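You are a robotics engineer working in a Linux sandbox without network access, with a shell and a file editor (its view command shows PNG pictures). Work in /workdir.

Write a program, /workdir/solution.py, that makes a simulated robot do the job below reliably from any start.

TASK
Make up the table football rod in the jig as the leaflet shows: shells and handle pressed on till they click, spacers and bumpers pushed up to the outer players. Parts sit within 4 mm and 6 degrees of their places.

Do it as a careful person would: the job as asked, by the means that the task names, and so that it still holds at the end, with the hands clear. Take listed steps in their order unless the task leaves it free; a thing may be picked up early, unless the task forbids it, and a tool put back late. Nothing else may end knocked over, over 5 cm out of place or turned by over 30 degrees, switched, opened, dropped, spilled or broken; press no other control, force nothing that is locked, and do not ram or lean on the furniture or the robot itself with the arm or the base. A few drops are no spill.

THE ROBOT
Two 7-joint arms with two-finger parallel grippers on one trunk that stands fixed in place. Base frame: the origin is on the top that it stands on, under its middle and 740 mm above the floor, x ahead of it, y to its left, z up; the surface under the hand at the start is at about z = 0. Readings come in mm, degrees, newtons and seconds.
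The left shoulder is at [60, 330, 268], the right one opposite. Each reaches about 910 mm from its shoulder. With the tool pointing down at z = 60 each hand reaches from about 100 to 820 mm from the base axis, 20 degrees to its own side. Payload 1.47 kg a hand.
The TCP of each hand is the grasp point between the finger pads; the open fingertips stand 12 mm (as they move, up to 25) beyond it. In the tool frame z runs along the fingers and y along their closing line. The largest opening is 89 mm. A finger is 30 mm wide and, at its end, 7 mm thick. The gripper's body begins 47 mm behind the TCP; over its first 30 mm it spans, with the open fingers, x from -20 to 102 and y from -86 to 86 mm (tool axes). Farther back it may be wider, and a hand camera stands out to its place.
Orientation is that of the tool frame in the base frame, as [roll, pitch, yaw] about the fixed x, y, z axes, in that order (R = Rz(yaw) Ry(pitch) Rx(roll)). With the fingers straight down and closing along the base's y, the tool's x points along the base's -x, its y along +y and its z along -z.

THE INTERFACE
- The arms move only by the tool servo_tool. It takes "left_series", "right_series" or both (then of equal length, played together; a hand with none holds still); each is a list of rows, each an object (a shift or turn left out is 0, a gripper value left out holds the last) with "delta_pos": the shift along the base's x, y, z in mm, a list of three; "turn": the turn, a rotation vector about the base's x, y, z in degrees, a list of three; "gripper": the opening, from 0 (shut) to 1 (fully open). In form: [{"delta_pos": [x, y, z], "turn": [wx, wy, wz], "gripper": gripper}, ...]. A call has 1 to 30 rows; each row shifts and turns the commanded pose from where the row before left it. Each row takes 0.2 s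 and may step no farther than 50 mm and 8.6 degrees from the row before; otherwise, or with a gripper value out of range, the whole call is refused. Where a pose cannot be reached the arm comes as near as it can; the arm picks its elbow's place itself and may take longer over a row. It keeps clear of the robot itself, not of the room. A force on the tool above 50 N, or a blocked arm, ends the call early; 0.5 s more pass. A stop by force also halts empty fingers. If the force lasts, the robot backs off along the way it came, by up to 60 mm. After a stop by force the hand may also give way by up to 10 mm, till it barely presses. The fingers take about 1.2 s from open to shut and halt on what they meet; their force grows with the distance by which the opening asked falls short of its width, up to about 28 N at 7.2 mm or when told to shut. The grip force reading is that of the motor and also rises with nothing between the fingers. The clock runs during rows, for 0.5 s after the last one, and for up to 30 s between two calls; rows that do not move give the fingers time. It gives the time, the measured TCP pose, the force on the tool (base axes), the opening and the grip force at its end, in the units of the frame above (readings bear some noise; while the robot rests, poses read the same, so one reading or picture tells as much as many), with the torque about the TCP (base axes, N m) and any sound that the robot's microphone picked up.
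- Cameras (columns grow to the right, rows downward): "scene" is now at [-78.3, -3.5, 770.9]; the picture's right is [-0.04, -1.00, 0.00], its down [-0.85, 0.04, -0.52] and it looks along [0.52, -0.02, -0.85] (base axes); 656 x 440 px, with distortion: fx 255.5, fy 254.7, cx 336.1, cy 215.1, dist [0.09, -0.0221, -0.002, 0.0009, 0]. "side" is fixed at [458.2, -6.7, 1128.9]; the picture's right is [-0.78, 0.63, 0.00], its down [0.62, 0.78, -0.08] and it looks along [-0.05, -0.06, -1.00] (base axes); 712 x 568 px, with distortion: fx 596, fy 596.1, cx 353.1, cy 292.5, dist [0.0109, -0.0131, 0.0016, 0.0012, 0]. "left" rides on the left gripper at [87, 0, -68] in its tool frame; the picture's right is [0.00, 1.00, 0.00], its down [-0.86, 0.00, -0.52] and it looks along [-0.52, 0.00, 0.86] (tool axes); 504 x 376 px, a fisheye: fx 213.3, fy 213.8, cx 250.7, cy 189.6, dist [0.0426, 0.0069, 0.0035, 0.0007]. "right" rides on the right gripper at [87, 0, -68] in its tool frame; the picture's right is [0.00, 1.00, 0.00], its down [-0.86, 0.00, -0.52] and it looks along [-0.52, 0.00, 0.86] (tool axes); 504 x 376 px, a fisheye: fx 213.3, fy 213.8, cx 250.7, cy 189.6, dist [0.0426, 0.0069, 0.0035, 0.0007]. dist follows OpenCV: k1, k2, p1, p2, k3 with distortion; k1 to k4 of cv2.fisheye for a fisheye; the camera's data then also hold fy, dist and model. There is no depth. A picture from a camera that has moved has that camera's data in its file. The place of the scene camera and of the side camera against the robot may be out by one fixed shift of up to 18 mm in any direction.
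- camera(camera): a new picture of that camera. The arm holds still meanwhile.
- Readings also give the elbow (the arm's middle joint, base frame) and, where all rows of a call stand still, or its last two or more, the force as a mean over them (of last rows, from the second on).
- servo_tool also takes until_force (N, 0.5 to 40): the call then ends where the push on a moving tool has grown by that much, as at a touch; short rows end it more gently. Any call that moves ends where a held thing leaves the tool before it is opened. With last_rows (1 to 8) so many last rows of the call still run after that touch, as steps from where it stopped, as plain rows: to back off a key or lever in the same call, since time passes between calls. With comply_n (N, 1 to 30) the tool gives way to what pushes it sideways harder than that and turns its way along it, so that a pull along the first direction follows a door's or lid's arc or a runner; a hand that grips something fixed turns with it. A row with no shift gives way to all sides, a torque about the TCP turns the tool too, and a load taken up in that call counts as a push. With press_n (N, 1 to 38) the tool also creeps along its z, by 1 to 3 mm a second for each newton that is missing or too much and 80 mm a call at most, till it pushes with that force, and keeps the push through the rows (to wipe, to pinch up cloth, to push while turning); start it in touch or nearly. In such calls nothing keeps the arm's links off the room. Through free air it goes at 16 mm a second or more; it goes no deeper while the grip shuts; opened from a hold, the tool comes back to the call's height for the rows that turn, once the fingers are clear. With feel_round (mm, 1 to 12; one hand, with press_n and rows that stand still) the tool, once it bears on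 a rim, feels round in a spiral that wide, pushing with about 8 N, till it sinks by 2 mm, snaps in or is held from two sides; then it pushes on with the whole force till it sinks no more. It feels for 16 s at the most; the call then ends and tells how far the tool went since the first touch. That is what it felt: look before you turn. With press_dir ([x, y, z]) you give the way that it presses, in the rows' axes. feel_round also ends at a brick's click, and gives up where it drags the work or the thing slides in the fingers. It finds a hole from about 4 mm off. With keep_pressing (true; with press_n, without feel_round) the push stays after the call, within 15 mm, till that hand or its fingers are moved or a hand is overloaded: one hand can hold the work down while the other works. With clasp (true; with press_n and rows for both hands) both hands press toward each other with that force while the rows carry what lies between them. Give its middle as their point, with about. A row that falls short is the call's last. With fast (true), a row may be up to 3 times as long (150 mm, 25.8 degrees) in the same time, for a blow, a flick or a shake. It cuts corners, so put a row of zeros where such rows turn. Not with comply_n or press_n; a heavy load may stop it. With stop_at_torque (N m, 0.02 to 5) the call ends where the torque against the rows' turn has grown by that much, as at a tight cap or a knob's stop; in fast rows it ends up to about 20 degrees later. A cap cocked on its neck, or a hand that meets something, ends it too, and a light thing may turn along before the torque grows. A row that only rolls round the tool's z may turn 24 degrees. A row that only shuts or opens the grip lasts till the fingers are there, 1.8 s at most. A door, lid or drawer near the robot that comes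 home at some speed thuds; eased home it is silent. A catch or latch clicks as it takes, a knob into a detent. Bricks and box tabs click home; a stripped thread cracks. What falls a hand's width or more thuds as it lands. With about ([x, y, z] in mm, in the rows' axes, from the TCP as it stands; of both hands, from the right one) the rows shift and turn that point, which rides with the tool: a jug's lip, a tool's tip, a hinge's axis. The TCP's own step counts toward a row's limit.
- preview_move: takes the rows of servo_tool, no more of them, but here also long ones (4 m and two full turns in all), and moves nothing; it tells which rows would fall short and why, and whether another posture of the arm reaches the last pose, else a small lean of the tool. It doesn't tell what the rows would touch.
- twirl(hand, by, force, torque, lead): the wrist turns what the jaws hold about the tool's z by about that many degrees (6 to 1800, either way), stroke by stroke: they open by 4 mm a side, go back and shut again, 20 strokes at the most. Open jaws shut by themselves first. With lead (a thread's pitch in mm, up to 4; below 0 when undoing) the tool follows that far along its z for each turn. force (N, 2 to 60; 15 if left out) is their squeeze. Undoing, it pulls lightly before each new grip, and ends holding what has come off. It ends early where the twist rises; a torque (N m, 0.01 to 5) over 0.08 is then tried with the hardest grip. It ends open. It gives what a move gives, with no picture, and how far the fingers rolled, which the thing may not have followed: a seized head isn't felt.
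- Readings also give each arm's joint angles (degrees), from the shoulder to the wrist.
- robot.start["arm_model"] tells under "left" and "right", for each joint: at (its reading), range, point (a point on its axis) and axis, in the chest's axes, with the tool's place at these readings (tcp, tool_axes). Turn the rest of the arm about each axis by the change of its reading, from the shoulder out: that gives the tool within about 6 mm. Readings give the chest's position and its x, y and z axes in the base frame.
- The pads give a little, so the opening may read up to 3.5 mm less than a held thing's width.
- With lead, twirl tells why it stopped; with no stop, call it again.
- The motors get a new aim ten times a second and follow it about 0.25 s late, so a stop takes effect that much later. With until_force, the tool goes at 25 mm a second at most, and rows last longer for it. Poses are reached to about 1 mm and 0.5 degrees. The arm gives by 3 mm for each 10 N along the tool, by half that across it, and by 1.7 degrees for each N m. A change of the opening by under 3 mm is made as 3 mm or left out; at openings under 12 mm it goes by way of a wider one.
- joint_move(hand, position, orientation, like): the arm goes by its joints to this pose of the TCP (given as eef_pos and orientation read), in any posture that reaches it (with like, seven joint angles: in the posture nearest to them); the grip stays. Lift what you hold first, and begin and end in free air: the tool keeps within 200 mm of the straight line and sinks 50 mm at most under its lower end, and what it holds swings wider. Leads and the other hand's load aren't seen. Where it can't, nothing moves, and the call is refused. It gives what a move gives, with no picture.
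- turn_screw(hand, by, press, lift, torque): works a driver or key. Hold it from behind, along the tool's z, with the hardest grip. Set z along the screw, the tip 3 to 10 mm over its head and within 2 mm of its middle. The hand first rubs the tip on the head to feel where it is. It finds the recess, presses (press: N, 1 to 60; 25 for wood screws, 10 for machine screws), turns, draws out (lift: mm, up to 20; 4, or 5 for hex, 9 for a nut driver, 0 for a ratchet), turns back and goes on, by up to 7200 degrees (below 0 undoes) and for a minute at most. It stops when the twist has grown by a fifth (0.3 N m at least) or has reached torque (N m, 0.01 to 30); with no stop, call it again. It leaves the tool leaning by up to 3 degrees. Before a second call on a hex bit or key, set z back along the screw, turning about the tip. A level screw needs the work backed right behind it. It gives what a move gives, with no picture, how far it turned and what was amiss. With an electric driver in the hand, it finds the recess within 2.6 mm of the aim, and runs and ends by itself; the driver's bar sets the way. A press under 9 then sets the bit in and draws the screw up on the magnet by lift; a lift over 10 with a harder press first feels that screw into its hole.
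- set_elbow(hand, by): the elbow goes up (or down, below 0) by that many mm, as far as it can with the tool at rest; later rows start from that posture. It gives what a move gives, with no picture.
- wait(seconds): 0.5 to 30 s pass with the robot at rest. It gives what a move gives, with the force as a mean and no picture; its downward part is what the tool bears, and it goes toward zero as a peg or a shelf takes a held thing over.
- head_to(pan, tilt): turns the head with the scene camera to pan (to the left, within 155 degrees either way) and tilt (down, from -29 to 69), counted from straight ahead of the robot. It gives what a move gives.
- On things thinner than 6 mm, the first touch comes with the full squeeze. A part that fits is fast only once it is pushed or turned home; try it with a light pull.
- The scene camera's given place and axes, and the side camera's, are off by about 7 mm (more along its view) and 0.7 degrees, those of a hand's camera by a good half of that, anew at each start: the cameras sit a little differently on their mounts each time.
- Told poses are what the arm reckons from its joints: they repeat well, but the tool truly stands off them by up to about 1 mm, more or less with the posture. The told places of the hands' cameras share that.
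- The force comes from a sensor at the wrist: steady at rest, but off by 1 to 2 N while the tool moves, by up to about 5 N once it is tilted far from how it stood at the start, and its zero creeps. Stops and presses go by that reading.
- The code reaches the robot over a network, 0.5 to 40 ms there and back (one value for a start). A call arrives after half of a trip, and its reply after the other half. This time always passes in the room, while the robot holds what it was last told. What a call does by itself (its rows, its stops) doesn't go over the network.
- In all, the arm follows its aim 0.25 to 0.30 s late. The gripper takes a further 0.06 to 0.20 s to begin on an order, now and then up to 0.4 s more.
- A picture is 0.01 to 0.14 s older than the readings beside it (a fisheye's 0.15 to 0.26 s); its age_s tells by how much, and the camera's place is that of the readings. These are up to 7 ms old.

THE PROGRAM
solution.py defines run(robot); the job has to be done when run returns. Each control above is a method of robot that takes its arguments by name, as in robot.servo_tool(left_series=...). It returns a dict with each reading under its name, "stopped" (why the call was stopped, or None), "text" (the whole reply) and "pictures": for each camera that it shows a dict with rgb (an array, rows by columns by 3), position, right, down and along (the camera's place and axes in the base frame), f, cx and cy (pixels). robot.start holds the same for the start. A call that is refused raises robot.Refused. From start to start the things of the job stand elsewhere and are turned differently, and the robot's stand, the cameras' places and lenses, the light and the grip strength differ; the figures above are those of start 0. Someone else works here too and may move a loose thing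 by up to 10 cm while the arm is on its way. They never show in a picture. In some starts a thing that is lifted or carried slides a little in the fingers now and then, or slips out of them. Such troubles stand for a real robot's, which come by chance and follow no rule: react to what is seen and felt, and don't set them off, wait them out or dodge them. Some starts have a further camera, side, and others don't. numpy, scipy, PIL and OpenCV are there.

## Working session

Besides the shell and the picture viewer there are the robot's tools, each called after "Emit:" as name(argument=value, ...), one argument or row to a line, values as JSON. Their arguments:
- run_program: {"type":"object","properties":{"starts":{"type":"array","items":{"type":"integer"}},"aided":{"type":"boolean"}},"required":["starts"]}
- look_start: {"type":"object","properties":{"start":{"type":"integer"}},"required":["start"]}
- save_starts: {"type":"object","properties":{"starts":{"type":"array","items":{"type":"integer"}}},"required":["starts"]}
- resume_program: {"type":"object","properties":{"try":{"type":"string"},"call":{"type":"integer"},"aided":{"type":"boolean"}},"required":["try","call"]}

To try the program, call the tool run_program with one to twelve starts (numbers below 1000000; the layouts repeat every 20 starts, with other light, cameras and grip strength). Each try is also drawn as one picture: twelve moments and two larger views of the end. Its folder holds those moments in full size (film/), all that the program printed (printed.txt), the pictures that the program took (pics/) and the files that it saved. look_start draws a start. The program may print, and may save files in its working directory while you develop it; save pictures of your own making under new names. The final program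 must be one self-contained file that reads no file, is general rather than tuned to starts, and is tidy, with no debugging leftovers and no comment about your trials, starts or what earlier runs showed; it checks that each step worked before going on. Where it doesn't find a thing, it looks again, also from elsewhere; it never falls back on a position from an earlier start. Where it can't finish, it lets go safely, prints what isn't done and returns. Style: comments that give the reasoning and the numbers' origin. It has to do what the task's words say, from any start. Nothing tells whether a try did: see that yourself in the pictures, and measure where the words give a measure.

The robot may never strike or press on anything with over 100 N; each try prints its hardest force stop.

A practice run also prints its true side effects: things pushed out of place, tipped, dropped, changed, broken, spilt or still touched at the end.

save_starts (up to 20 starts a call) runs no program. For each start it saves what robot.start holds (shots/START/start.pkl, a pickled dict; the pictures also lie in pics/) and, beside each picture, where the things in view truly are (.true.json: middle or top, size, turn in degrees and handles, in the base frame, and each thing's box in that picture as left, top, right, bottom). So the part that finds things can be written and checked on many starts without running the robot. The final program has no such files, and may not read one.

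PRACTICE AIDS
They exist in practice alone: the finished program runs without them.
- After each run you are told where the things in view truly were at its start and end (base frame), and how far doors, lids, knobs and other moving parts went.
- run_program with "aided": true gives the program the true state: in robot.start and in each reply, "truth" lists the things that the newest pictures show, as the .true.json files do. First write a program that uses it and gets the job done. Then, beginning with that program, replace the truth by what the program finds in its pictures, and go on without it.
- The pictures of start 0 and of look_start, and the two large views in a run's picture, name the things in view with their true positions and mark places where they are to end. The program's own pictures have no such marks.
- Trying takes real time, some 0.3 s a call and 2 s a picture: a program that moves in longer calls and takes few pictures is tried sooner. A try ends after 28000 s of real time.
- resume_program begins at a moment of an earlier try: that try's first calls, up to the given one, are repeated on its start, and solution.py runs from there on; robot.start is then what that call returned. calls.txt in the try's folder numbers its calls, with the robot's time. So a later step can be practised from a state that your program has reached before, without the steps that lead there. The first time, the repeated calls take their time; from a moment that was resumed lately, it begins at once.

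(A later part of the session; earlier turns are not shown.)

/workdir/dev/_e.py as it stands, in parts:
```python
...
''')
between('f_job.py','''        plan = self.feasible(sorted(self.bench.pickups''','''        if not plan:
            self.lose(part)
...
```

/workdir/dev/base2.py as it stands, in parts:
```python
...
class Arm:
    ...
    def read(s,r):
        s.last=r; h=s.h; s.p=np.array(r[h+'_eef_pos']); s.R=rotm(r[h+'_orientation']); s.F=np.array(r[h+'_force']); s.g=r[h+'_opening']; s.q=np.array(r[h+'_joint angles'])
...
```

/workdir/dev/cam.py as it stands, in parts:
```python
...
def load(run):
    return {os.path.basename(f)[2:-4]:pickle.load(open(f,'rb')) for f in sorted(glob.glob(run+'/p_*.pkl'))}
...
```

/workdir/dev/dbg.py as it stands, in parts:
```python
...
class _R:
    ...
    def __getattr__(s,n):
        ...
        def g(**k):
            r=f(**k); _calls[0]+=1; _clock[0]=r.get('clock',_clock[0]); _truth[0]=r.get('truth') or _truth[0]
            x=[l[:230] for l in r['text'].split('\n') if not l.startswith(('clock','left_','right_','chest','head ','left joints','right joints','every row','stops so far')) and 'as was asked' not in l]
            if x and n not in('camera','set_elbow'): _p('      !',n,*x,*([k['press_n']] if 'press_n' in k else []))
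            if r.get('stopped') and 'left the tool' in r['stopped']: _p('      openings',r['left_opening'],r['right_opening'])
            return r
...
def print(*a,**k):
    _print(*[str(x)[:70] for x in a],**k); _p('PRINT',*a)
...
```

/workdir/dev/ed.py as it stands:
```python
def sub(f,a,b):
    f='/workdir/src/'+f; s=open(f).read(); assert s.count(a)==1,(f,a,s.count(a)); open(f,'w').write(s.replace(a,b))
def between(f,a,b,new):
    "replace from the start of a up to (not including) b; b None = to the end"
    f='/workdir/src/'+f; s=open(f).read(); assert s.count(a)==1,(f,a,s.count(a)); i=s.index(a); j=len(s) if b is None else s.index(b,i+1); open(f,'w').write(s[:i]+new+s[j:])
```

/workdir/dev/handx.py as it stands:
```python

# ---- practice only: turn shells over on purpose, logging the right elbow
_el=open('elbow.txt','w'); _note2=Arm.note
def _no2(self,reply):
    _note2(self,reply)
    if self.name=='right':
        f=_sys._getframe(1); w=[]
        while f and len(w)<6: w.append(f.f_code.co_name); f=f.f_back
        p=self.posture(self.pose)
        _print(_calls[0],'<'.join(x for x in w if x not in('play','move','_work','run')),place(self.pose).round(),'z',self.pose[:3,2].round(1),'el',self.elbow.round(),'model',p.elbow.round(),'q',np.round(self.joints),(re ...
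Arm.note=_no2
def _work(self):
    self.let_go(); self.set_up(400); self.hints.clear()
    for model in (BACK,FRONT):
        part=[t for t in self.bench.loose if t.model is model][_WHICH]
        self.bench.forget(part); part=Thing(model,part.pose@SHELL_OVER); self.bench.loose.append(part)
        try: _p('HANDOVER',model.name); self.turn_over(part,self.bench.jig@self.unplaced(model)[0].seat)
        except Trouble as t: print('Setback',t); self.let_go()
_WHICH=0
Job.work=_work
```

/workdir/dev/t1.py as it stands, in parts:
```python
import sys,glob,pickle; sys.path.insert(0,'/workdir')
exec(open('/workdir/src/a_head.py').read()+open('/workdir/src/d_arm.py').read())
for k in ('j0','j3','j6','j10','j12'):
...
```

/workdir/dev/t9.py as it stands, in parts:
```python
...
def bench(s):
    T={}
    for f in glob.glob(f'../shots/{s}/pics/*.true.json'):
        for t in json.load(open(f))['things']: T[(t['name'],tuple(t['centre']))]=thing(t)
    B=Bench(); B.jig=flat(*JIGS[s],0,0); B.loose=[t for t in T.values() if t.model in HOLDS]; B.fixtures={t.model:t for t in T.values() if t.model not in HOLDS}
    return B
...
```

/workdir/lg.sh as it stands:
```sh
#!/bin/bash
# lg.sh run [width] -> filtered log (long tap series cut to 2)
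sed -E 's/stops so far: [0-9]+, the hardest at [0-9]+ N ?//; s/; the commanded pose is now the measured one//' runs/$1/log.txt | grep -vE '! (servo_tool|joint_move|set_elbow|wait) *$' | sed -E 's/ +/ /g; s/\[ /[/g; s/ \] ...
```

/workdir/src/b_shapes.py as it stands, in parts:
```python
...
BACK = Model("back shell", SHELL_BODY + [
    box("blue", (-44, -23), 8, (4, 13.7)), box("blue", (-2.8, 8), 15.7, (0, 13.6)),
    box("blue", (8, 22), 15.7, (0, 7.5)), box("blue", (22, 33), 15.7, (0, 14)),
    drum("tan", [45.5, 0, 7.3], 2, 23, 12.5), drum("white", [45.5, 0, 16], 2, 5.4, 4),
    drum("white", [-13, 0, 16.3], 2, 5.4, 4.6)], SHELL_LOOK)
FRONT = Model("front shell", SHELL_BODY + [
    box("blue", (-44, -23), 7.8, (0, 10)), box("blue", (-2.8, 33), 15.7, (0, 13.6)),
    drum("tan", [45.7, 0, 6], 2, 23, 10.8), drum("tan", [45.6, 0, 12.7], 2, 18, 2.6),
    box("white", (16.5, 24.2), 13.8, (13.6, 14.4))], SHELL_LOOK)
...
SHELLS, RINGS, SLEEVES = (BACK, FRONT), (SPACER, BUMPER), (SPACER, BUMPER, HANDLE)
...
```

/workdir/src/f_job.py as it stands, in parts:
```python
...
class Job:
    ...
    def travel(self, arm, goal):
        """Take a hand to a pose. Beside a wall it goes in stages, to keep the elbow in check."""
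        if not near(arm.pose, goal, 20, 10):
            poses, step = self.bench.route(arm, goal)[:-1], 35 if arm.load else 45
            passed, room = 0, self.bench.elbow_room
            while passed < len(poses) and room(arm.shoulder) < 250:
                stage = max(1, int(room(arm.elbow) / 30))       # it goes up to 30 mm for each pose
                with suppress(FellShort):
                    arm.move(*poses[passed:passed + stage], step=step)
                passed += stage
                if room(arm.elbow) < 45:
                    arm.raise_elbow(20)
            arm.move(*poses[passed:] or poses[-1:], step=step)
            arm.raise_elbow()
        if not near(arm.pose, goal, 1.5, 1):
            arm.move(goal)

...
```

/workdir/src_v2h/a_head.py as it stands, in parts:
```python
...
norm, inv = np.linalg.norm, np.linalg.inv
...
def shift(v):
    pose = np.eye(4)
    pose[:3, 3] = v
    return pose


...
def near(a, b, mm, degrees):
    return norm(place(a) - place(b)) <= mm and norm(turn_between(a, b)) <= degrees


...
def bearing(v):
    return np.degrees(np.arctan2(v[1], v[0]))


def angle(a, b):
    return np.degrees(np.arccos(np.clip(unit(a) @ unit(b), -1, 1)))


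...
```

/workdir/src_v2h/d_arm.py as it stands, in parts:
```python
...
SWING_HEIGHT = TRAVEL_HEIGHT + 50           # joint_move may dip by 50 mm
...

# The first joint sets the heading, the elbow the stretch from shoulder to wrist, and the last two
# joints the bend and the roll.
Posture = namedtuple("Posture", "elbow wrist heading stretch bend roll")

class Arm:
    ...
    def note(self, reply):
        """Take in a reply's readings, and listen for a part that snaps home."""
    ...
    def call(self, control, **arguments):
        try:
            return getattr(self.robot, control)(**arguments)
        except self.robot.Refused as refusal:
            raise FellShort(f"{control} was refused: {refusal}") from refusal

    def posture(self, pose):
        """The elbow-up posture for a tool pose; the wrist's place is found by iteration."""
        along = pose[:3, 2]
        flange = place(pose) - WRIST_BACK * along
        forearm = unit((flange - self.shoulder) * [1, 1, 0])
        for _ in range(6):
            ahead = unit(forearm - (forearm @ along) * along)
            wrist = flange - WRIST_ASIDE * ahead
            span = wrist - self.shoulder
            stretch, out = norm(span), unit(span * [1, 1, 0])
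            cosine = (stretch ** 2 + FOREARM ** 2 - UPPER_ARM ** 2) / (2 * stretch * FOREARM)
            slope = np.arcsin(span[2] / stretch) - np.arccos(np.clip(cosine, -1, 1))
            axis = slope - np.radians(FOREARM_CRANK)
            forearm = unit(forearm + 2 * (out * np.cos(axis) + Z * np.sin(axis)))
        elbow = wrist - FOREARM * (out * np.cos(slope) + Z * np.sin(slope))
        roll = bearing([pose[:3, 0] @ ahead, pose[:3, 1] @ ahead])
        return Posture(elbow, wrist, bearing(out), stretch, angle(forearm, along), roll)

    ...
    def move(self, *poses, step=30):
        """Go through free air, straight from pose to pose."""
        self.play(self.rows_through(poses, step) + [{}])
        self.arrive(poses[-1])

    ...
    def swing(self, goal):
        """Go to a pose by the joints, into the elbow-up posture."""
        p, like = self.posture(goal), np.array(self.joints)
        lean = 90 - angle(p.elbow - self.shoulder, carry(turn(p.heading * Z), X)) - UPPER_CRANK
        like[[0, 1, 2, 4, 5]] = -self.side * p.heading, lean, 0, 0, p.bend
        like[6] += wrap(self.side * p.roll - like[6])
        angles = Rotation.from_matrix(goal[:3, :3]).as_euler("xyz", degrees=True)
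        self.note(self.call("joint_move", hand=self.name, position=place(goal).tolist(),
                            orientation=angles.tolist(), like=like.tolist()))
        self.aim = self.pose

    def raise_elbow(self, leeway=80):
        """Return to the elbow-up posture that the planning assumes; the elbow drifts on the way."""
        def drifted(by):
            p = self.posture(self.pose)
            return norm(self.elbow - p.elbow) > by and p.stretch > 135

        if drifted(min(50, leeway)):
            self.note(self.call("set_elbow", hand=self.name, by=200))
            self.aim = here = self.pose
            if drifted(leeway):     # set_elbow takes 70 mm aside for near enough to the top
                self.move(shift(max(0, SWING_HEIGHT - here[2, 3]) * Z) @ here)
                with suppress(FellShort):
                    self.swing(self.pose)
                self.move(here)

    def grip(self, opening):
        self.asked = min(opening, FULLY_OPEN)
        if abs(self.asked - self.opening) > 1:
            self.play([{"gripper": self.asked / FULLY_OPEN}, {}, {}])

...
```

Emit:
run_program(
  starts=[17],
  aided=true,
)

```text
start 17: the program ran to its end; ended at 335 s after 257 calls; force stops 0; side effects: none; picture: runs/043_start17/film.png
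truly, at the start (base frame, mm): player back shell middle [152.0, 583.0, 10.0], turned 112.0 degrees; player back shell middle [263.0, 477.0, 10.0], turned -164.0 degrees; player back shell middle [407.0, 533.0, 10.0], turned 84.0 degrees; steel rod middle [374.0, 133.0, 30.0], turned -2.0 degrees; nylon spacer middle [456.0, 349.0, 22.0], turned 90.0 degrees; rubber bumper middle [457.0, 294.0, 25.0], turned 90.0 degrees; nylon spacer middle [458.0, 74.0, 22.0], turned 90.0 degrees; rubber bumper middle [458.0, 19.0, 25.0], turned 90.0 degrees; player front shell middle [344.0, -393.0, 7.0], turned 65.0 degrees; player front shell middle [397.0, -185.0, 7.0], turned 12.0 degrees; player front shell middle [224.0, -236.0, 7.0], turned -140.0 degrees; rod handle middle [457.0, 182.0, 27.0], turned -90.0 degrees; leaflet middle [630.0, 161.0, 133.0], turned -84.0 degrees; rod rest middle [374.0, 136.0, 16.0], turned -92.0 degrees; grooved batten middle [457.0, 184.0, 6.0], turned -90.0 degrees
truly, at the end (base frame, mm): 
Not done, or not made sure of: the right back shell, the middle back s
```

```bash
cd /workdir; ./lg.sh 043_start17 | tail -30; sed -E 's/ +/ /g; s/\[ /[/g; s/ \]/]/g; s/-0\. /0 /g; s/([0-9])\.([] ])/\1\2/g; s/<_?turn_over//; s/raise_elbow/re/; s/<_?work//' runs/043_start17/elbow.txt | awk '$1>105' | cut -c1-170 | head -130
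```

```text
c228 ! servo_tool hardest press of base, trunk or arm so far: 78 N
c229 ! servo_tool hardest press of base, trunk or arm so far: 78 N
c230 ! servo_tool hardest press of base, trunk or arm so far: 78 N
c231 ! servo_tool hardest press of base, trunk or arm so far: 78 N
c233 ! servo_tool hardest press of base, trunk or arm so far: 78 N
c234 ! servo_tool hardest press of base, trunk or arm so far: 78 N
c234 feel set_down r [0 0 -30] -> True went [-0.7 -0.4 -25.6] at [256.6 -161.8 27.1] F [0.3 0 -0.1] g 24.0
c235 ! servo_tool hardest press of base, trunk or arm so far: 78 N
c236 ! servo_tool hardest press of base, trunk or arm so far: 78 N
c237 ! servo_tool hardest press of base, trunk or arm so far: 78 N
c238 ! servo_tool hardest press of base, trunk or arm so far: 78 N
c239 ! servo_tool hardest press of base, trunk or arm so far: 78 N
c241 ! servo_tool hardest press of base, trunk or arm so far: 78 N
c242 ! joint_move hardest press of base, trunk or arm so far: 78 N
c243 ! servo_tool hardest press of base, trunk or arm so far: 78 N
c244 ! servo_tool hardest press of base, trunk or arm so far: 78 N
c245 ! servo_tool hardest press of base, trunk or arm so far: 78 N
c246 ! servo_tool hardest press of base, trunk or arm so far: 78 N
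c248 ! servo_tool hardest press of base, trunk or arm so far: 78 N
c249 ! joint_move hardest press of base, trunk or arm so far: 78 N
c250 ! servo_tool hardest press of base, trunk or arm so far: 78 N
c251 ! servo_tool hardest press of base, trunk or arm so far: 78 N
c252 ! servo_tool hardest press of base, trunk or arm so far: 78 N
c253 ! servo_tool hardest press of base, trunk or arm so far: 78 N
c254 ! servo_tool hardest press of base, trunk or arm so far: 78 N
c255 ! servo_tool hardest press of base, trunk or arm so far: 78 N
c256 ! servo_tool hardest press of base, trunk or arm so far: 78 N
c257 ! servo_tool hardest press of base, trunk or arm so far: 78 N
c257 PRINT Not done, or not made sure of: the right back, the middle back shell, the left back shell, the rod, the middle front shell, the left front 
c257 END real 389 cpu 18
112 travel<park<use<reachable [489 -329 330] z [0 0 -1] el [63 -345 565] model [63 -330 566] q [19 -10 -17 110 -3 79 3] 
124 grip [489 -329 330] z [0 0 -1] el [64 -345 565] model [63 -330 566] q [19 -10 -17 110 -3 80 3] 
125 travel [492 -315 328] z [0 0.1 -1] el [66 -346 565] model [67 -330 566] q [19 -9 -19 110 4 79 -1] 
126 travel [492 -290 325] z [0 0.4 -0.9] el [65 -350 565] model [67 -331 566] q [18 -10 -23 113 19 78 -8] 
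127 travel [482 -263 322] z [0 0.6 -0.8] el [60 -354 565] model [64 -331 566] q [18 -11 -26 118 33 78 -16] 
128 travel [457 -236 319] z [0 0.8 -0.6] el [45 -362 564] model [53 -328 566] q [18 -14 -29 126 46 80 -24] 
129 travel [438 -222 317] z [0 0.9 -0.5] el [33 -367 562] model [44 -325 565] q [18 -16 -30 132 52 81 -28] 
130 travel [415 -209 315] z [0 0.9 -0.4] el [20 -372 560] model [34 -322 564] q [18 -19 -31 138 57 83 -31] 
131 re<travel [416 -209 315] z [0 0.9 -0.4] el [32 -329 564] model [34 -322 564] q [-11 -16 -5 137 62 90 -35] 
132 travel [364 -182 313] z [0 1 -0.1] el [8 -328 561] model [14 -313 562] q [-10 -20 -8 150 70 96 -43] 
133 travel [334 -168 311] z [0 1 0] el [2 -325 560] model [8 -310 560] q [-12 -21 -8 157 74 101 -48] 
134 travel [335 -168 311] z [0 1 -0] el [3 -325 560] model [8 -310 560] q [-12 -21 -8 157 74 101 -48] 
135 turn_over [335 -53 310] z [0 1 -0] el [-13 -324 557] model [-11 -340 557] q [0 -24 7 160 97 87 -46] 
136 feel<_f [335 -28 310] z [0 1 -0] el [-8 -324 558] model [-3 -346 559] q [3 -23 10 159 102 84 -47] 
137 grip<seize [335 -28 310] z [0 1 -0] el [-8 -324 558] model [-3 -346 559] q [3 -23 10 159 102 84 -47] 
141 travel<hover<set_down [336 -30 279] z [0 1 -0.2] el [-27 -321 552] model [-16 -356 555] q [2 -27 14 158 95 73 -33] 
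142 travel<hover<set_down [323 -31 233] z [0 0.8 -0.6] el [-52 -315 543] model [-21 -378 550] q [3 -31 24 156 82 59 -9] 
143 travel<hover<set_down [281 -34 187] z [0 0.6 -0.8] el [-91 -306 524] model [-14 -404 547] q [3 -38 38 158 70 53 21] 
144 travel<hover<set_down [212 -36 140] z [0 0.2 -1] el [-138 -302 488] model [13 -411 551] q [4 -47 56 158 59 56 55] 
145 travel<hover<set_down [158 -38 110] z [0 0 -1] el [-156 -300 471] model [43 -382 561] q [5 -50 68 155 53 62 76] 
146 travel<hover<set_down [158 -38 110] z [0 0 -1] el [-156 -300 471] model [43 -383 561] q [5 -50 68 155 53 62 76] 
147 re<travel<hover<set_down [157 -37 109] z [0 0 -1] el [-10 -363 555] model [43 -382 561] q [44 -23 29 159 16 42 104] 
148 travel<hover<set_down [158 -37 54] z [0 0 -1] el [30 -318 564] model [61 -328 566] q [41 -11 33 161 13 29 107] 
149 feel<_f<set_down [158 -37 33] z [0 0 -1] el [52 -298 564] model [69 -304 564] q [39 -6 35 162 8 23 111] stopped in row 13 (right hand): the force on the tool change
150 grip<withdraw<set_down [158 -37 33] z [0 0 -1] el [52 -298 564] model [69 -304 564] q [39 -6 35 162 8 23 111] 
151 withdraw<set_down [158 -37 68] z [0 0 -1] el [18 -330 563] model [56 -342 565] q [42 -15 32 160 14 33 106] 
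152 travel<park<use<reachable [192 -56 125] z [0 0 -1] el [-18 -368 553] model [30 -393 557] q [41 -26 24 158 14 47 95] 
153 travel<park<use<reachable [226 -76 140] z [0 0 -1] el [-21 -371 551] model [16 -397 555] q [38 -27 19 157 11 50 87] 
154 travel<park<use<reachable [259 -96 154] z [0 0 -1] el [-21 -370 552] model [5 -394 554] q [35 -27 15 155 8 52 79] 
155 travel<park<use<reachable [291 -115 170] z [0 0 -1] el [-18 -368 553] model [-1 -387 554] q [32 -27 10 152 6 55 71] 
156 travel<park<use<reachable [320 -135 184] z [0 0 -1] el [-12 -365 555] model [-3 -377 555] q [30 -26 6 149 3 57 64] 
157 travel<park<use<reachable [347 -155 199] z [0 0 -1] el [-6 -362 556] model [-3 -368 556] q [28 -24 3 146 1 59 57] 
158 travel<park<use<reachable [373 -173 213] z [0 0 -1] el [4 -358 559] model [4 -358 559] q [27 -22 0 142 0 61 51] 
159 travel<park<use<reachable [394 -193 227] z [0 0 -1] el [11 -356 561] model [9 -351 561] q [26 -21 -3 138 -1 63 44] 
160 travel<park<use<reachable [431 -232 257] z [0 0 -1] el [27 -352 563] model [24 -340 563] q [24 -18 -8 130 -3 68 32] 
161 travel<park<use<reachable [458 -271 286] z [0 0 -1] el [41 -350 564] model [38 -333 565] q [22 -15 -12 122 -4 72 20] 
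162 travel<park<use<reachable [479 -310 316] z [0 0 -1] el [54 -348 565] model [53 -330 566] q [20 -12 -16 115 -4 77 9] 
163 travel<park<use<reachable [488 -330 330] z [0 0 -1] el [62 -346 565] model [61 -330 566] q [20 -10 -18 111 -4 79 3] 
164 travel<park<use<reachable [488 -329 330] z [0 0 -1] el [62 -346 565] model [61 -330 566] q [20 -10 -18 111 -4 79 3] 
176 travel [492 -316 329] z [0 0.1 -1] el [65 -347 565] model [65 -330 566] q [20 -10 -20 110 4 79 -1] 
177 travel [493 -288 325] z [0 0.4 -0.9] el [69 -349 565] model [71 -331 566] q [19 -9 -23 112 19 79 -8] 
178 travel [482 -262 322] z [0 0.6 -0.8] el [62 -354 565] model [65 -331 566] q [19 -10 -26 118 33 79 -16] 
179 travel [457 -234 318] z [0 0.8 -0.6] el [46 -367 563] model [54 -329 566] q [23 -14 -33 126 45 80 -23] 
180 travel [437 -221 316] z [0 0.9 -0.5] el [34 -373 561] model [46 -326 565] q [23 -16 -34 132 51 81 -27] 
181 re<travel [438 -221 316] z [0 0.9 -0.5] el [34 -373 561] model [46 -326 565] q [23 -16 -34 132 51 81 -27] 
182 re<travel [438 -221 316] z [0 0.9 -0.5] el [34 -373 561] model [46 -326 565] q [23 -16 -34 132 51 81 -27] 
183 swing<re<travel [438 -221 316] z [0 0.9 -0.5] el [32 -384 559] model [46 -326 565] q [29 -18 -40 132 49 79 -26] 
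184 re<travel [438 -221 316] z [0 0.9 -0.5] el [32 -384 559] model [46 -326 565] q [29 -18 -40 132 49 79 -26] 
185 travel [414 -208 315] z [0 0.9 -0.4] el [15 -394 555] model [34 -322 564] q [29 -21 -40 139 54 79 -29] 
186 re<travel [415 -209 315] z [0 0.9 -0.4] el [22 -367 561] model [34 -322 564] q [15 -18 -29 138 57 84 -32] 
187 re<travel [415 -208 315] z [0 0.9 -0.4] el [22 -367 561] model [35 -322 565] q [15 -18 -29 138 57 84 -32] 
188 swing<re<travel [415 -208 315] z [0 0.9 -0.4] el [16 -390 556] model [34 -322 564] q [27 -21 -39 138 54 80 -30] 
189 re<travel [415 -209 315] z [0 0.9 -0.4] el [17 -390 556] model [35 -322 565] q [27 -21 -39 138 54 80 -30] 
190 travel [390 -194 313] z [0 1 -0.3] el [1 -398 552] model [24 -318 563] q [27 -24 -40 145 59 81 -34] 
191 re<travel [390 -194 313] z [0 1 -0.3] el [6 -377 557] model [24 -318 563] q [18 -21 -32 145 62 85 -36] 
192 re<travel [390 -194 313] z [0 1 -0.3] el [7 -377 557] model [24 -318 563] q [18 -21 -33 145 62 85 -36] 
193 swing<re<travel [390 -194 313] z [0 1 -0.3] el [3 -392 553] model [25 -318 563] q [25 -23 -38 145 60 82 -34] 
194 re<travel [390 -194 313] z [0 1 -0.3] el [3 -392 553] model [24 -318 563] q [25 -23 -38 145 60 82 -34] 
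195 travel [362 -181 312] z [0 1 -0.1] el [-12 -400 548] model [15 -314 562] q [25 -26 -40 152 64 84 -39] 
196 re<travel [362 -180 312] z [0 1 -0.1] el [-8 -387 552] model [15 -314 562] q [20 -25 -36 151 65 86 -40] 
197 re<travel [362 -180 312] z [0 1 -0.1] el [-8 -387 552] model [15 -314 562] q [20 -25 -36 151 65 86 -40] 
198 swing<re<travel [362 -180 312] z [0 1 -0.1] el [-11 -397 549] model [15 -314 562] q [24 -26 -39 152 64 84 -39] 
199 re<travel [362 -180 312] z [0 1 -0.1] el [-11 -397 549] model [15 -314 562] q [24 -26 -39 152 64 84 -39] 
200 travel [334 -167 310] z [0 1 0] el [-21 -403 545] model [10 -311 561] q [24 -28 -41 158 68 87 -44] 
201 re<travel [334 -167 310] z [0 1 0] el [1 -335 560] model [10 -311 561] q [-7 -21 -13 157 73 100 -47] 
202 re<travel [334 -167 310] z [0 1 0] el [1 -335 560] model [10 -311 561] q [-7 -21 -13 157 73 100 -47] 
203 swing<re<travel [334 -167 310] z [0 1 0] el [-20 -399 546] model [10 -311 561] q [22 -28 -40 158 68 88 -44] 
204 re<travel [334 -167 309] z [0 1 0] el [-18 -399 547] model [12 -312 561] q [22 -27 -40 158 69 88 -44] 
205 travel [334 -167 309] z [0 1 0] el [-18 -399 547] model [12 -312 561] q [22 -27 -40 158 69 88 -44] 
206 re<travel [334 -167 309] z [0 1 0] el [-18 -397 547] model [11 -312 561] q [22 -27 -39 158 69 88 -44] 
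207 re<travel [334 -167 309] z [0 1 0] el [-18 -397 547] model [11 -312 561] q [22 -27 -39 158 69 88 -44] 
208 swing<re<travel [334 -167 309] z [0 1 0] el [-18 -397 547] model [11 -312 561] q [22 -27 -39 158 69 88 -44] 
209 re<travel [334 -167 309] z [0 1 0] el [-18 -397 547] model [11 -312 561] q [22 -27 -39 158 69 88 -44] 
210 turn_over [334 -53 310] z [0 1 0] el [1 -394 553] model [-9 -339 557] q [33 -26 -24 160 92 75 -47] 
211 feel<_f [334 -27 310] z [0 1 0] el [11 -388 556] model [-1 -345 559] q [36 -24 -20 159 98 73 -49] 
212 grip<seize [334 -27 310] z [0 1 0] el [11 -388 556] model [-2 -346 559] q [36 -24 -20 159 98 72 -48] 
217 travel<hover<set_down [334 -27 310] z [0 1 0] el [11 -388 556] model [-1 -346 559] q [36 -24 -20 159 98 72 -48] 
218 re<travel<hover<set_down [334 -27 310] z [0 1 0] el [11 -388 556] model [-1 -346 559] q [36 -24 -20 159 98 72 -48] 
219 re<travel<hover<set_down [334 -27 310] z [0 1 0] el [11 -388 556] model [-1 -346 559] q [36 -24 -20 159 98 72 -48] 
220 swing<re<travel<hover<set_down [332 -33 317] z [0 1 -0] el [3 -408 549] model [-15 -348 556] q [41 -28 -25 159 95 68 -46] stopped (right hand): the arm was blocked (f
221 re<travel<hover<set_down [334 -26 309] z [0 1 0] el [15 -400 554] model [-2 -346 559] q [42 -25 -25 158 97 70 -49] 
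222 travel<hover<set_down [341 -36 298] z [0 1 -0.1] el [11 -400 553] model [-5 -345 558] q [40 -25 -24 157 92 66 -40] 
223 re<travel<hover<set_down [341 -36 298] z [0 1 -0.1] el [-4 -349 558] model [-5 -345 558] q [15 -23 -2 158 96 76 -39] 
224 travel<hover<set_down [353 -52 273] z [0 1 -0.3] el [-8 -346 557] model [-8 -346 557] q [13 -24 0 155 86 69 -22] 
225 travel<hover<set_down [361 -69 248] z [0 0.9 -0.5] el [-10 -341 557] model [-8 -348 557] q [11 -24 3 153 77 63 -5] 
226 travel<hover<set_down [360 -85 223] z [0 0.8 -0.6] el [-17 -336 555] model [-13 -353 556] q [9 -25 8 153 67 57 14] 
227 travel<hover<set_down [349 -102 198] z [0 0.6 -0.8] el [-31 -329 551] model [-20 -362 553] q [7 -28 13 155 58 53 33] 
228 travel<hover<set_down [331 -120 173] z [0 0.5 -0.9] el [-49 -319 545] model [-27 -372 549] q [4 -31 21 158 50 51 53] 
229 travel<hover<set_down [289 -145 135] z [0 0.2 -1] el [-87 -302 525] model [-35 -394 543] q [1 -38 34 163 40 52 83] 
230 travel<hover<set_down [257 -162 110] z [0 0 -1] el [-115 -293 506] model [-28 -405 542] q [0 -43 45 166 37 54 102] 
231 travel<hover<set_down [257 -161 111] z [0 0 -1] el [-115 -293 506] model [-28 -405 542] q [0 -43 45 166 37 54 102] 
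232 re<travel<hover<set_down [257 -161 110] z [0 0 -1] el [-47 -382 541] model [-28 -405 542] q [31 -34 11 168 9 46 124] 
233 travel<hover<set_down [256 -162 52] z [0 0 -1] el [7 -346 560] model [21 -363 561] q [30 -20 14 171 10 29 124] 
234 feel<_f<set_down [257 -162 27] z [0 0 -1] el [39 -326 565] model [50 -339 565] q [29 -13 15 171 9 22 124] stopped in row 14 (right hand): the force on the tool change
235 grip<withdraw<set_down [257 -162 27] z [0 0 -1] el [40 -326 565] model [50 -339 565] q [29 -13 15 171 9 22 124] 
236 withdraw<set_down [257 -162 63] z [0 0 -1] el [-6 -353 558] model [11 -372 559] q [29 -23 14 170 10 32 124] 
237 let_go<leave<<module> [257 -162 63] z [0 0 -1] el [-5 -352 558] model [11 -372 559] q [29 -23 14 170 10 32 124] 
238 withdraw<let_go<leave [257 -162 98] z [0 0 -1] el [-40 -373 545] model [-19 -397 547] q [29 -31 13 168 10 43 123] 
239 travel<park<let_go<leave [258 -161 110] z [0 0 -1] el [-49 -378 541] model [-27 -404 543] q [29 -33 13 167 10 46 123] 
240 re<travel<park<let_go<leave [258 -161 110] z [0 0 -1] el [-49 -378 541] model [-27 -404 543] q [29 -33 13 167 10 46 123] 
241 re<travel<park<let_go [257 -161 160] z [0 0 -1] el [-78 -393 524] model [-51 -425 527] q [29 -40 12 162 9 58 123] 
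242 swing<re<travel<park<let_go<leave [257 -161 160] z [0 0 -1] el [-57 -418 527] model [-51 -425 527] q [38 -40 2 162 2 57 129] 
243 re<travel<park<let_go [257 -162 110] z [0 0 -1] el [-33 -397 543] model [-27 -404 543] q [37 -33 3 168 3 45 129] 
244 travel<park<let_go<leave [292 -176 128] z [0 0 -1] el [-24 -390 547] model [-26 -387 547] q [35 -30 -2 163 -1 48 117] 
245 travel<park<let_go<leave [325 -190 147] z [0 0 -1] el [-12 -384 552] model [-19 -372 552] q [34 -28 -6 157 -4 51 106] 
246 travel<park<let_go<leave [357 -204 165] z [0 0 -1] el [3 -383 555] model [-8 -358 557] q [35 -25 -12 152 -6 53 95] 
247 re<travel<park<let_go<leave [357 -204 165] z [0 0 -1] el [3 -382 555] model [-8 -358 557] q [35 -25 -12 152 -6 53 96] 
248 re<travel<park<let_go [357 -204 165] z [0 0 -1] el [3 -382 555] model [-8 -358 557] q [35 -25 -12 152 -6 53 96] 
249 swing<re<travel<park<let_go<leave [357 -204 165] z [0 0 -1] el [-9 -355 557] model [-8 -358 557] q [21 -24 2 152 1 53 90] 
250 re<travel<park<let_go [357 -205 165] z [0 0 -1] el [-9 -356 557] model [-8 -358 556] q [21 -24 1 152 1 53 90] 
251 travel<park<let_go<leave [412 -232 201] z [0 0 -1] el [22 -349 563] model [19 -341 563] q [21 -18 -5 140 -2 58 70] 
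252 travel<park<let_go<leave [450 -260 238] z [0 0 -1] el [42 -346 565] model [39 -334 565] q [21 -14 -10 130 -2 64 50] 
253 travel<park<let_go<leave [473 -288 275] z [0 0 -1] el [53 -346 565] model [52 -331 566] q [20 -12 -13 122 -3 70 31] 
254 travel<park<let_go<leave [484 -316 311] z [0 0 -1] el [59 -346 565] model [58 -330 566] q [20 -11 -17 114 -3 76 12] 
255 travel<park<let_go<leave [489 -330 330] z [0 0 -1] el [62 -347 565] model [61 -330 566] q [20 -10 -18 111 -3 79 3] 
256 travel<park<let_go<leave [489 -330 330] z [0 0 -1] el [62 -347 565] model [61 -330 566] q [20 -10 -18 111 -3 79 3] 
```

```bash
cd /workdir/dev; cat > /tmp/e1.py <<'EOF'
from ed import *
sub('d_arm.py','''# The first joint sets the heading, the elbow the stretch from shoulder to wrist, and the last two
# joints the bend and the roll.
Posture = namedtuple("Posture", "elbow wrist heading stretch bend roll")''','''# The first joint sets the heading, the elbow the stretch from shoulder to wrist, and the last three
# joints the swivel, the bend and the roll.
Posture = namedtuple("Posture", "elbow wrist heading stretch swivel bend roll")''')
sub('d_arm.py','''        return Posture(elbow, wrist, bearing(out), stretch, angle(forearm, along), roll)''','''        aside = np.cross(Z, out)
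        swivel = bearing([along @ np.cross(aside, forearm), along @ aside])
        return Posture(elbow, wrist, bearing(out), stretch, swivel, angle(forearm, along), roll)''')
EOF
PYTHONPATH=$PYTHONPATH:. python3 /tmp/e1.py; cat > w9.py <<'EOF'
from lib import *
class A(Arm):
    def __init__(s,n): s.name=n; s.side=1 if n=='left' else -1; s.shoulder=np.array([60,330*s.side,268.])
out={'left':[],'right':[]}
for f in sorted(glob.glob('../runs/043*/v_*.pkl')+glob.glob('../runs/034_start8*/v_*.pkl')+glob.glob('../runs/033*/v_*.pkl')):
    d=pickle.load(open(f,'rb')); a=A(d['hand']); p=a.posture(d['pose']); q=np.array(d['joints'])
    if abs(q[2])<12 and abs(p.swivel)>25: out[d['hand']].append([p.swivel,q[4],p.bend,q[5],a.side*p.roll,q[6],-a.side*p.heading,q[0],q[2]])
for k,o in out.items():
    o=np.array(o); o=o[o[:,0].argsort()]; print(k,len(o)); print(o[np.linspace(0,len(o)-1,9).astype(int)].round())
EOF
python3 w9.py; python3 - <<'EOF'
import pickle,glob
f=sorted(glob.glob('/workdir/shots/*/start.pkl'))[0]; s=pickle.load(open(f,'rb'))
for h in('left','right'): print(h,[j['range'] for j in s['arm_model'][h]['joints']] if 'joints' in s['arm_model'][h] else s['arm_model'][h])
EOF
```

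```text
left 6
[[-100.  100.   81.   81.  -48.  -48.   14.   12.    2.]
 [-100.  100.   81.   81.  -48.  -48.   14.   12.    2.]
 [-100.  100.   81.   81.  -48.  -48.   14.   13.    1.]
 [-100.  100.   81.   81.  -48.  -48.   14.   13.    1.]
 [ -44.   47.   43.   45.  -99. -100.   57.   63.   -6.]
 [ -28.   30.   45.   46.   79.   78.    9.    6.    3.]
 [ -28.   30.   45.   46.   79.   78.    9.    6.    3.]
 [ -27.   36.   34.   37.  109.  104.   41.   34.    9.]
 [  25.  -15.   52.   49.  -81.  -88.   83.   75.   11.]]
right 6
[[ -32.  -32.   29.   29. -104. -105.   48.   51.   -3.]
 [ -32.  -32.   29.   29. -104. -105.   48.   51.   -3.]
 [  31.   33.   39.   40.   87.   85.   20.   17.    4.]
 [  31.   33.   39.   40.   87.   85.   20.   17.    4.]
 [  84.   82.   63.   60.  -29.  -28.   21.   30.   -8.]
 [  84.   82.   61.   59.  152.  152.   21.   29.   -7.]
 [  84.   82.   61.   59.  152.  152.   21.   29.   -7.]
 [ 100.  101.   80.   82.  -48.  -48.   14.    7.    6.]
 [ 100.  101.   81.   82.  -48.  -47.   14.    4.    9.]]
left {'at': [27.35, -4.21, 2.97, 115.09, 0.2, 69.11, -149.79], 'range': [[-175.0, 175.0], [-116.0, 118.0], [-175.0, 175.0], [-3.0, 181.0], [-175.0, 175.0], [-95.0, 178.0], [-175.0, 175.0]], 'point': [[60.0, 330.0, 0.0], [60.0, 330.0, 0.0], [40.9, 339.9, 292.2], [86.1, 313.4, 296.1], [386.3, 138.1, 246.4], [386.3, 138.1, 246.4], [451.9, 99.9, 149.4]], 'axis': [[0.0, 0.0, -1.0], [0.4595, 0.8882, 0.0], [0.0653, -0.0338, -0.9973], [0.5048, 0.8633, 0.0038], [-0.8072, 0.4704, 0.3565], [0.5037, 0.8639, 0.0006], [-0.0003, -0.0005, 1.0]], 'slides': [False, False, False, False, False, False, False], 'tcp': [452.0, 100.0, -0.4], 'tool_axes': [[-1.0, 0.0005, -0.0003], [0.0005, 1.0, 0.0005], [0.0003, 0.0005, -1.0]]}
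right {'at': [72.87, -44.58, -41.87, 128.08, -28.04, 88.31, -138.87], 'range': [[-175.0, 175.0], [-116.0, 118.0], [-175.0, 175.0], [-3.0, 181.0], [-175.0, 175.0], [-95.0, 178.0], [-175.0, 175.0]], 'point': [[60.0, -330.0, 0.0], [60.0, -330.0, 0.0], [-0.6, -526.5, 208.7], [41.1, -510.2, 236.2], [324.2, -311.0, 295.1], [324.2, -311.0, 295.1], [381.6, -261.0, 198.2]], 'axis': [[0.0, 0.0, 1.0], [-0.9556, 0.2946, 0.0], [-0.2068, -0.6707, 0.7123], [-0.5716, 0.6737, 0.4684], [0.7526, 0.6579, -0.0279], [-0.6582, 0.7528, -0.0017], [0.0023, -0.0002, -1.0]], 'slides': [False, False, False, False, False, False, False], 'tcp': [382.0, -261.0, 48.4], 'tool_axes': [[-1.0, -0.0005, -0.0023], [-0.0005, 1.0, -0.0002], [0.0023, -0.0002, -1.0]]}
```

```bash
cd /workdir/dev; cat > /tmp/e1.py <<'EOF'
from ed import *
sub('d_arm.py','''        like[[0, 1, 2, 4, 5]] = -self.side * p.heading, lean, 0, 0, p.bend
''','''        like[[0, 1, 2, 4, 5]] = -self.side * p.heading, lean, 0, -self.side * p.swivel, p.bend
''')
between('d_arm.py','    def raise_elbow(self','    def grip(self','''    def raise_elbow(self, room, leeway=80):
        """Return to the elbow-up posture that the planning assumes; the elbow drifts on the way.

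        It is left alone where that posture would have less room to a wall, and under 15 mm.
        """
        def worth_it(by, at):
            p = self.posture(self.pose)
            return (norm(self.elbow - p.elbow) > by and p.stretch > 135
                    and room(self.posture(at).elbow) > min(15, room(self.elbow)))

        if worth_it(min(50, leeway), self.pose):
            self.note(self.call("set_elbow", hand=self.name, by=200))
            self.aim = here = self.pose
            high = shift(max(0, SWING_HEIGHT - here[2, 3]) * Z) @ here
            if worth_it(leeway, high):      # set_elbow takes 70 mm aside for near enough to the top
                self.move(high)
                with suppress(FellShort):
                    self.swing(self.pose)
                self.move(here)

''')
sub('f_job.py','arm.raise_elbow(20)','arm.raise_elbow(room, 20)')
sub('f_job.py','''            arm.raise_elbow()
        if not near(arm.pose, goal, 1.5, 1):''','''            arm.raise_elbow(room)
        if not near(arm.pose, goal, 1.5, 1):''')
sub('f_job.py','''            arm.raise_elbow()
        first =''','''            arm.raise_elbow(self.bench.elbow_room)
        first =''')
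EOF
PYTHONPATH=$PYTHONPATH:. python3 /tmp/e1.py; cd ..; grep -n "raise_elbow" src/*.py
python3 - <<'EOF'
s=open('/workdir/dev/handx.py').read()
s=s.replace("for model in (BACK,FRONT):\n        part=[t for t in self.bench.loose if t.model is model][_WHICH]","R=np.random.default_rng(int(self.arms[0].robot.start['pictures']['left']['f']*1000))\n    for part in [self.bench.loose[i] for i in R.permutation(len(self.bench.loose)) if self.bench.loose[i].model in SHELLS][:4]:\n        model=part.model")
open('/workdir/dev/handx.py','w').write(s)
s=open('/workdir/dev/dbg.py').read()
s=s.replace("'every row','stops so far')","'every row','stops so far','hardest press')")
open('/workdir/dev/dbg.py','w').write(s)
EOF
tail -12 dev/handx.py; ./mk.sh dev/handx.py
```

```text
src/d_arm.py:207:    def raise_elbow(self, room, leeway=80):
src/f_job.py:74:                    arm.raise_elbow(room, 20)
src/f_job.py:76:            arm.raise_elbow(room)
src/f_job.py:181:            arm.raise_elbow(self.bench.elbow_room)
        _print(_calls[0],'<'.join(x for x in w if x not in('play','move','_work','run')),place(self.pose).round(),'z',self.pose[:3,2].round(1),'el',self.elbow.round(),'model',p.elbow.round(),'q',np.round(self.joints),(reply['stopped'] or '')[:60],file=_el,flush=True)
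Arm.note=_no2
def _work(self):
    self.let_go(); self.set_up(400); self.hints.clear()
    R=np.random.default_rng(int(self.arms[0].robot.start['pictures']['left']['f']*1000))
    for part in [self.bench.loose[i] for i in R.permutation(len(self.bench.loose)) if self.bench.loose[i].model in SHELLS][:4]:
        model=part.model
        self.bench.forget(part); part=Thing(model,part.pose@SHELL_OVER); self.bench.loose.append(part)
        try: _p('HANDOVER',model.name); self.turn_over(part,self.bench.jig@self.unplaced(model)[0].seat)
        except Trouble as t: print('Setback',t); self.let_go()
_WHICH=0
Job.work=_work
```

Emit:
run_program(
  starts=[17,37,57,3],
  aided=true,
)

```text
start 17: the program ran to its end; ended at 447 s after 303 calls; force stops 0; side effects: none; picture: runs/044_start17/film.png
truly, at the start (base frame, mm): player back shell middle [152.0, 583.0, 10.0], turned 112.0 degrees; player back shell middle [263.0, 477.0, 10.0], turned -164.0 degrees; player back shell middle [407.0, 533.0, 10.0], turned 84.0 degrees; steel rod middle [374.0, 133.0, 30.0], turned -2.0 degrees; nylon spacer middle [456.0, 349.0, 22.0], turned 90.0 degrees; rubber bumper middle [457.0, 294.0, 25.0], turned 90.0 degrees; nylon spacer middle [458.0, 74.0, 22.0], turned 90.0 degrees; rubber bumper middle [458.0, 19.0, 25.0], turned 90.0 degrees; player front shell middle [344.0, -393.0, 7.0], turned 65.0 degrees; player front shell middle [397.0, -185.0, 7.0], turned 12.0 degrees; player front shell middle [224.0, -236.0, 7.0], turned -140.0 degrees; rod handle middle [457.0, 182.0, 27.0], turned -90.0 degrees; leaflet middle [630.0, 161.0, 133.0], turned -84.0 degrees; rod rest middle [374.0, 136.0, 16.0], turned -92.0 degrees; grooved batten middle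 [457.0, 184.0, 6.0], turned -90.0 degrees
truly, at the end (base frame, mm): player back shell middle [189.0, -34.0, 10.0], turned 134.0 degrees; player back shell middle [263.0, 477.0, 10.0], turned -164.0 degrees; player back shell middle [460.0, -67.0, 10.0], turned 90.0 degrees; steel rod middle [374.0, 133.0, 30.0], turned -2.0 degrees; nylon spacer middle [456.0, 349.0, 22.0], turned 90.0 degrees; rubber bumper middle [457.0, 294.0, 25.0], turned 90.0 degrees; nylon spacer middle [458.0, 74.0, 22.0], turned 90.0 degrees; rubber bumper middle [458.0, 19.0, 25.0], turned 90.0 degrees; player front shell middle [344.0, -393.0, 7.0], turned 65.0 degrees; player front shell middle [393.0, -172.0, 7.0], turned 135.0 degrees; player front shell middle [258.0, -206.0, 7.0], turned 0.0 degrees; rod handle middle [457.0, 182.0, 27.0], turned -90.0 degrees
Not done, or not made sure of: the right back shell, the middle back s

start 37: the program ran to its end; ended at 425 s after 287 calls; force stops 0; side effects: none; picture: runs/044_start37/film.png
truly, at the start (base frame, mm): player back shell middle [152.0, 583.0, 10.0], turned 112.0 degrees; player back shell middle [263.0, 477.0, 10.0], turned -164.0 degrees; player back shell middle [407.0, 533.0, 10.0], turned 84.0 degrees; steel rod middle [374.0, 133.0, 30.0], turned -2.0 degrees; nylon spacer middle [456.0, 349.0, 22.0], turned 90.0 degrees; rubber bumper middle [457.0, 294.0, 25.0], turned 90.0 degrees; nylon spacer middle [458.0, 74.0, 22.0], turned 90.0 degrees; rubber bumper middle [458.0, 19.0, 25.0], turned 90.0 degrees; player front shell middle [344.0, -393.0, 7.0], turned 65.0 degrees; player front shell middle [397.0, -185.0, 7.0], turned 12.0 degrees; player front shell middle [224.0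, -236.0, 7.0], turned -140.0 degrees; rod handle middle [457.0, 182.0, 27.0], turned -90.0 degrees; leaflet middle [630.0, 161.0, 133.0], turned -84.0 degrees; rod rest middle [374.0, 136.0, 16.0], turned -92.0 degrees; grooved batten middle [457.0, 184.0, 6.0], turned -90.0 degrees
truly, at the end (base frame, mm): player back shell middle [291.0, -103.0, 10.0], turned 0.0 degrees; player back shell middle [263.0, 477.0, 10.0], turned -164.0 degrees; player back shell middle [191.0, -69.0, 10.0], turned 44.0 degrees; steel rod middle [374.0, 133.0, 30.0], turned -2.0 degrees; nylon spacer middle [456.0, 349.0, 22.0], turned 90.0 degrees; rubber bumper middle [457.0, 294.0, 25.0], turned 90.0 degrees; nylon spacer middle [458.0, 74.0, 22.0], turned 90.0 degrees; rubber bumper middle [458.0, 19.0, 25.0], turned 90.0 degrees; player front shell middle [344.0, -393.0, 7.0], turned 65.0 degrees; player front shell middle [392.0, -174.0, 7.0], turned 135.0 degrees; player front shell middle [171.0, -175.0, 7.0], turned -140.0 degrees; rod handle middle [457.0, 182.0, 27.0], turned -90.0 degrees
Setback the jaws shut to 0.0 mm, not on the front shell
Not done, or not made sure of: the right back shell, the middle back s

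start 57: the program ran to its end; ended at 365 s after 247 calls; force stops 0; side effects: none; picture: runs/044_start57/film.png
truly, at the start (base frame, mm): player back shell middle [152.0, 583.0, 10.0], turned 112.0 degrees; player back shell middle [263.0, 477.0, 10.0], turned -164.0 degrees; player back shell middle [407.0, 533.0, 10.0], turned 84.0 degrees; steel rod middle [374.0, 133.0, 30.0], turned -2.0 degrees; nylon spacer middle [456.0, 349.0, 22.0], turned 90.0 degrees; rubber bumper middle [457.0, 294.0, 25.0], turned 90.0 degrees; nylon spacer middle [458.0, 74.0, 22.0], turned 90.0 degrees; rubber bumper middle [458.0, 19.0, 25.0], turned 90.0 degrees; player front shell middle [344.0, -393.0, 7.0], turned 65.0 degrees; player front shell middle [397.0, -185.0, 7.0], turned 12.0 degrees; player front shell middle [224.0, -236.0, 7.0], turned -140.0 degrees; rod handle middle [457.0, 182.0, 27.0], turned -90.0 degrees; rod rest middle [374.0, 136.0, 16.0], turned -92.0 degrees; grooved batten middle [457.0, 184.0, 6.0], turned -90.0 degrees; leaflet middle [630.0, 161.0, 133.0], turned -84.0 degrees
truly, at the end (base frame, mm): 
Setback the left hand fell short of its aim
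Not done, or not made sure of: the right back shell, the middle back s

start 3: the program ran to its end; ended at 329 s after 165 calls; force stops 0; side effects: none; picture: runs/044_start3/film.png
truly, at the start (base frame, mm): player back shell middle [495.0, 298.0, 10.0], turned -178.0 degrees; player back shell middle [346.0, 311.0, 10.0], turned 141.0 degrees; player back shell middle [219.0, 237.0, 10.0], turned 119.0 degrees; steel rod middle [385.0, -33.0, 30.0], turned -1.0 degrees; nylon spacer middle [507.0, 163.0, 22.0], turned 80.0 degrees; rubber bumper middle [498.0, 109.0, 25.0], turned 80.0 degrees; nylon spacer middle [461.0, -108.0, 22.0], turned 80.0 degrees; rubber bumper middle [452.0, -162.0, 25.0], turned 80.0 degrees; player front shell middle [337.0, -269.0, 7.0], turned 14.0 degrees; player front shell middle [221.0, -355.0, 7.0], turned 61.0 degrees; player front shell middle [528.0, -372.0, 7.0], turned -171.0 degrees; rod handle middle [479.0, -2.0, 27.0], turned -100.0 degrees; rod rest middle [385.0, -31.0, 16.0], turned -91.0 degrees; grooved batten middle [480.0, 0.0, 6.0], turned -100.0 degrees; leaflet middle [650.0, -1.0, 133.0], turned -89.0 degrees
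truly, at the end (base frame, mm): player back shell middle [495.0, 298.0, 10.0], turned -178.0 degrees; player back shell middle [358.0, 312.0, 10.0], turned 135.0 degrees; player back shell middle [290.0, 343.0, 10.0], turned 135.0 degrees; steel rod middle [385.0, -33.0, 30.0], turned -1.0 degrees; nylon spacer middle [507.0, 163.0, 22.0], turned 80.0 degrees; rubber bumper middle [498.0, 109.0, 25.0], turned 80.0 degrees; nylon spacer middle [461.0, -108.0, 22.0], turned 80.0 degrees; rubber bumper middle [452.0, -162.0, 25.0], turned 80.0 degrees; player front shell middle [321.0, -273.0, 7.0], turned 14.0 degrees; player front shell middle [221.0, -355.0, 7.0], turned 61.0 degrees; player front shell middle [560.0, 310.0, 7.0], turned 0.0 degrees; rod handle middle [479.0, -2.0, 27.0], turned -100.0 degrees
Setback no hand could fetch a front shell from where it lay
Not done, or not made sure of: the right back shell, the middle back s
```

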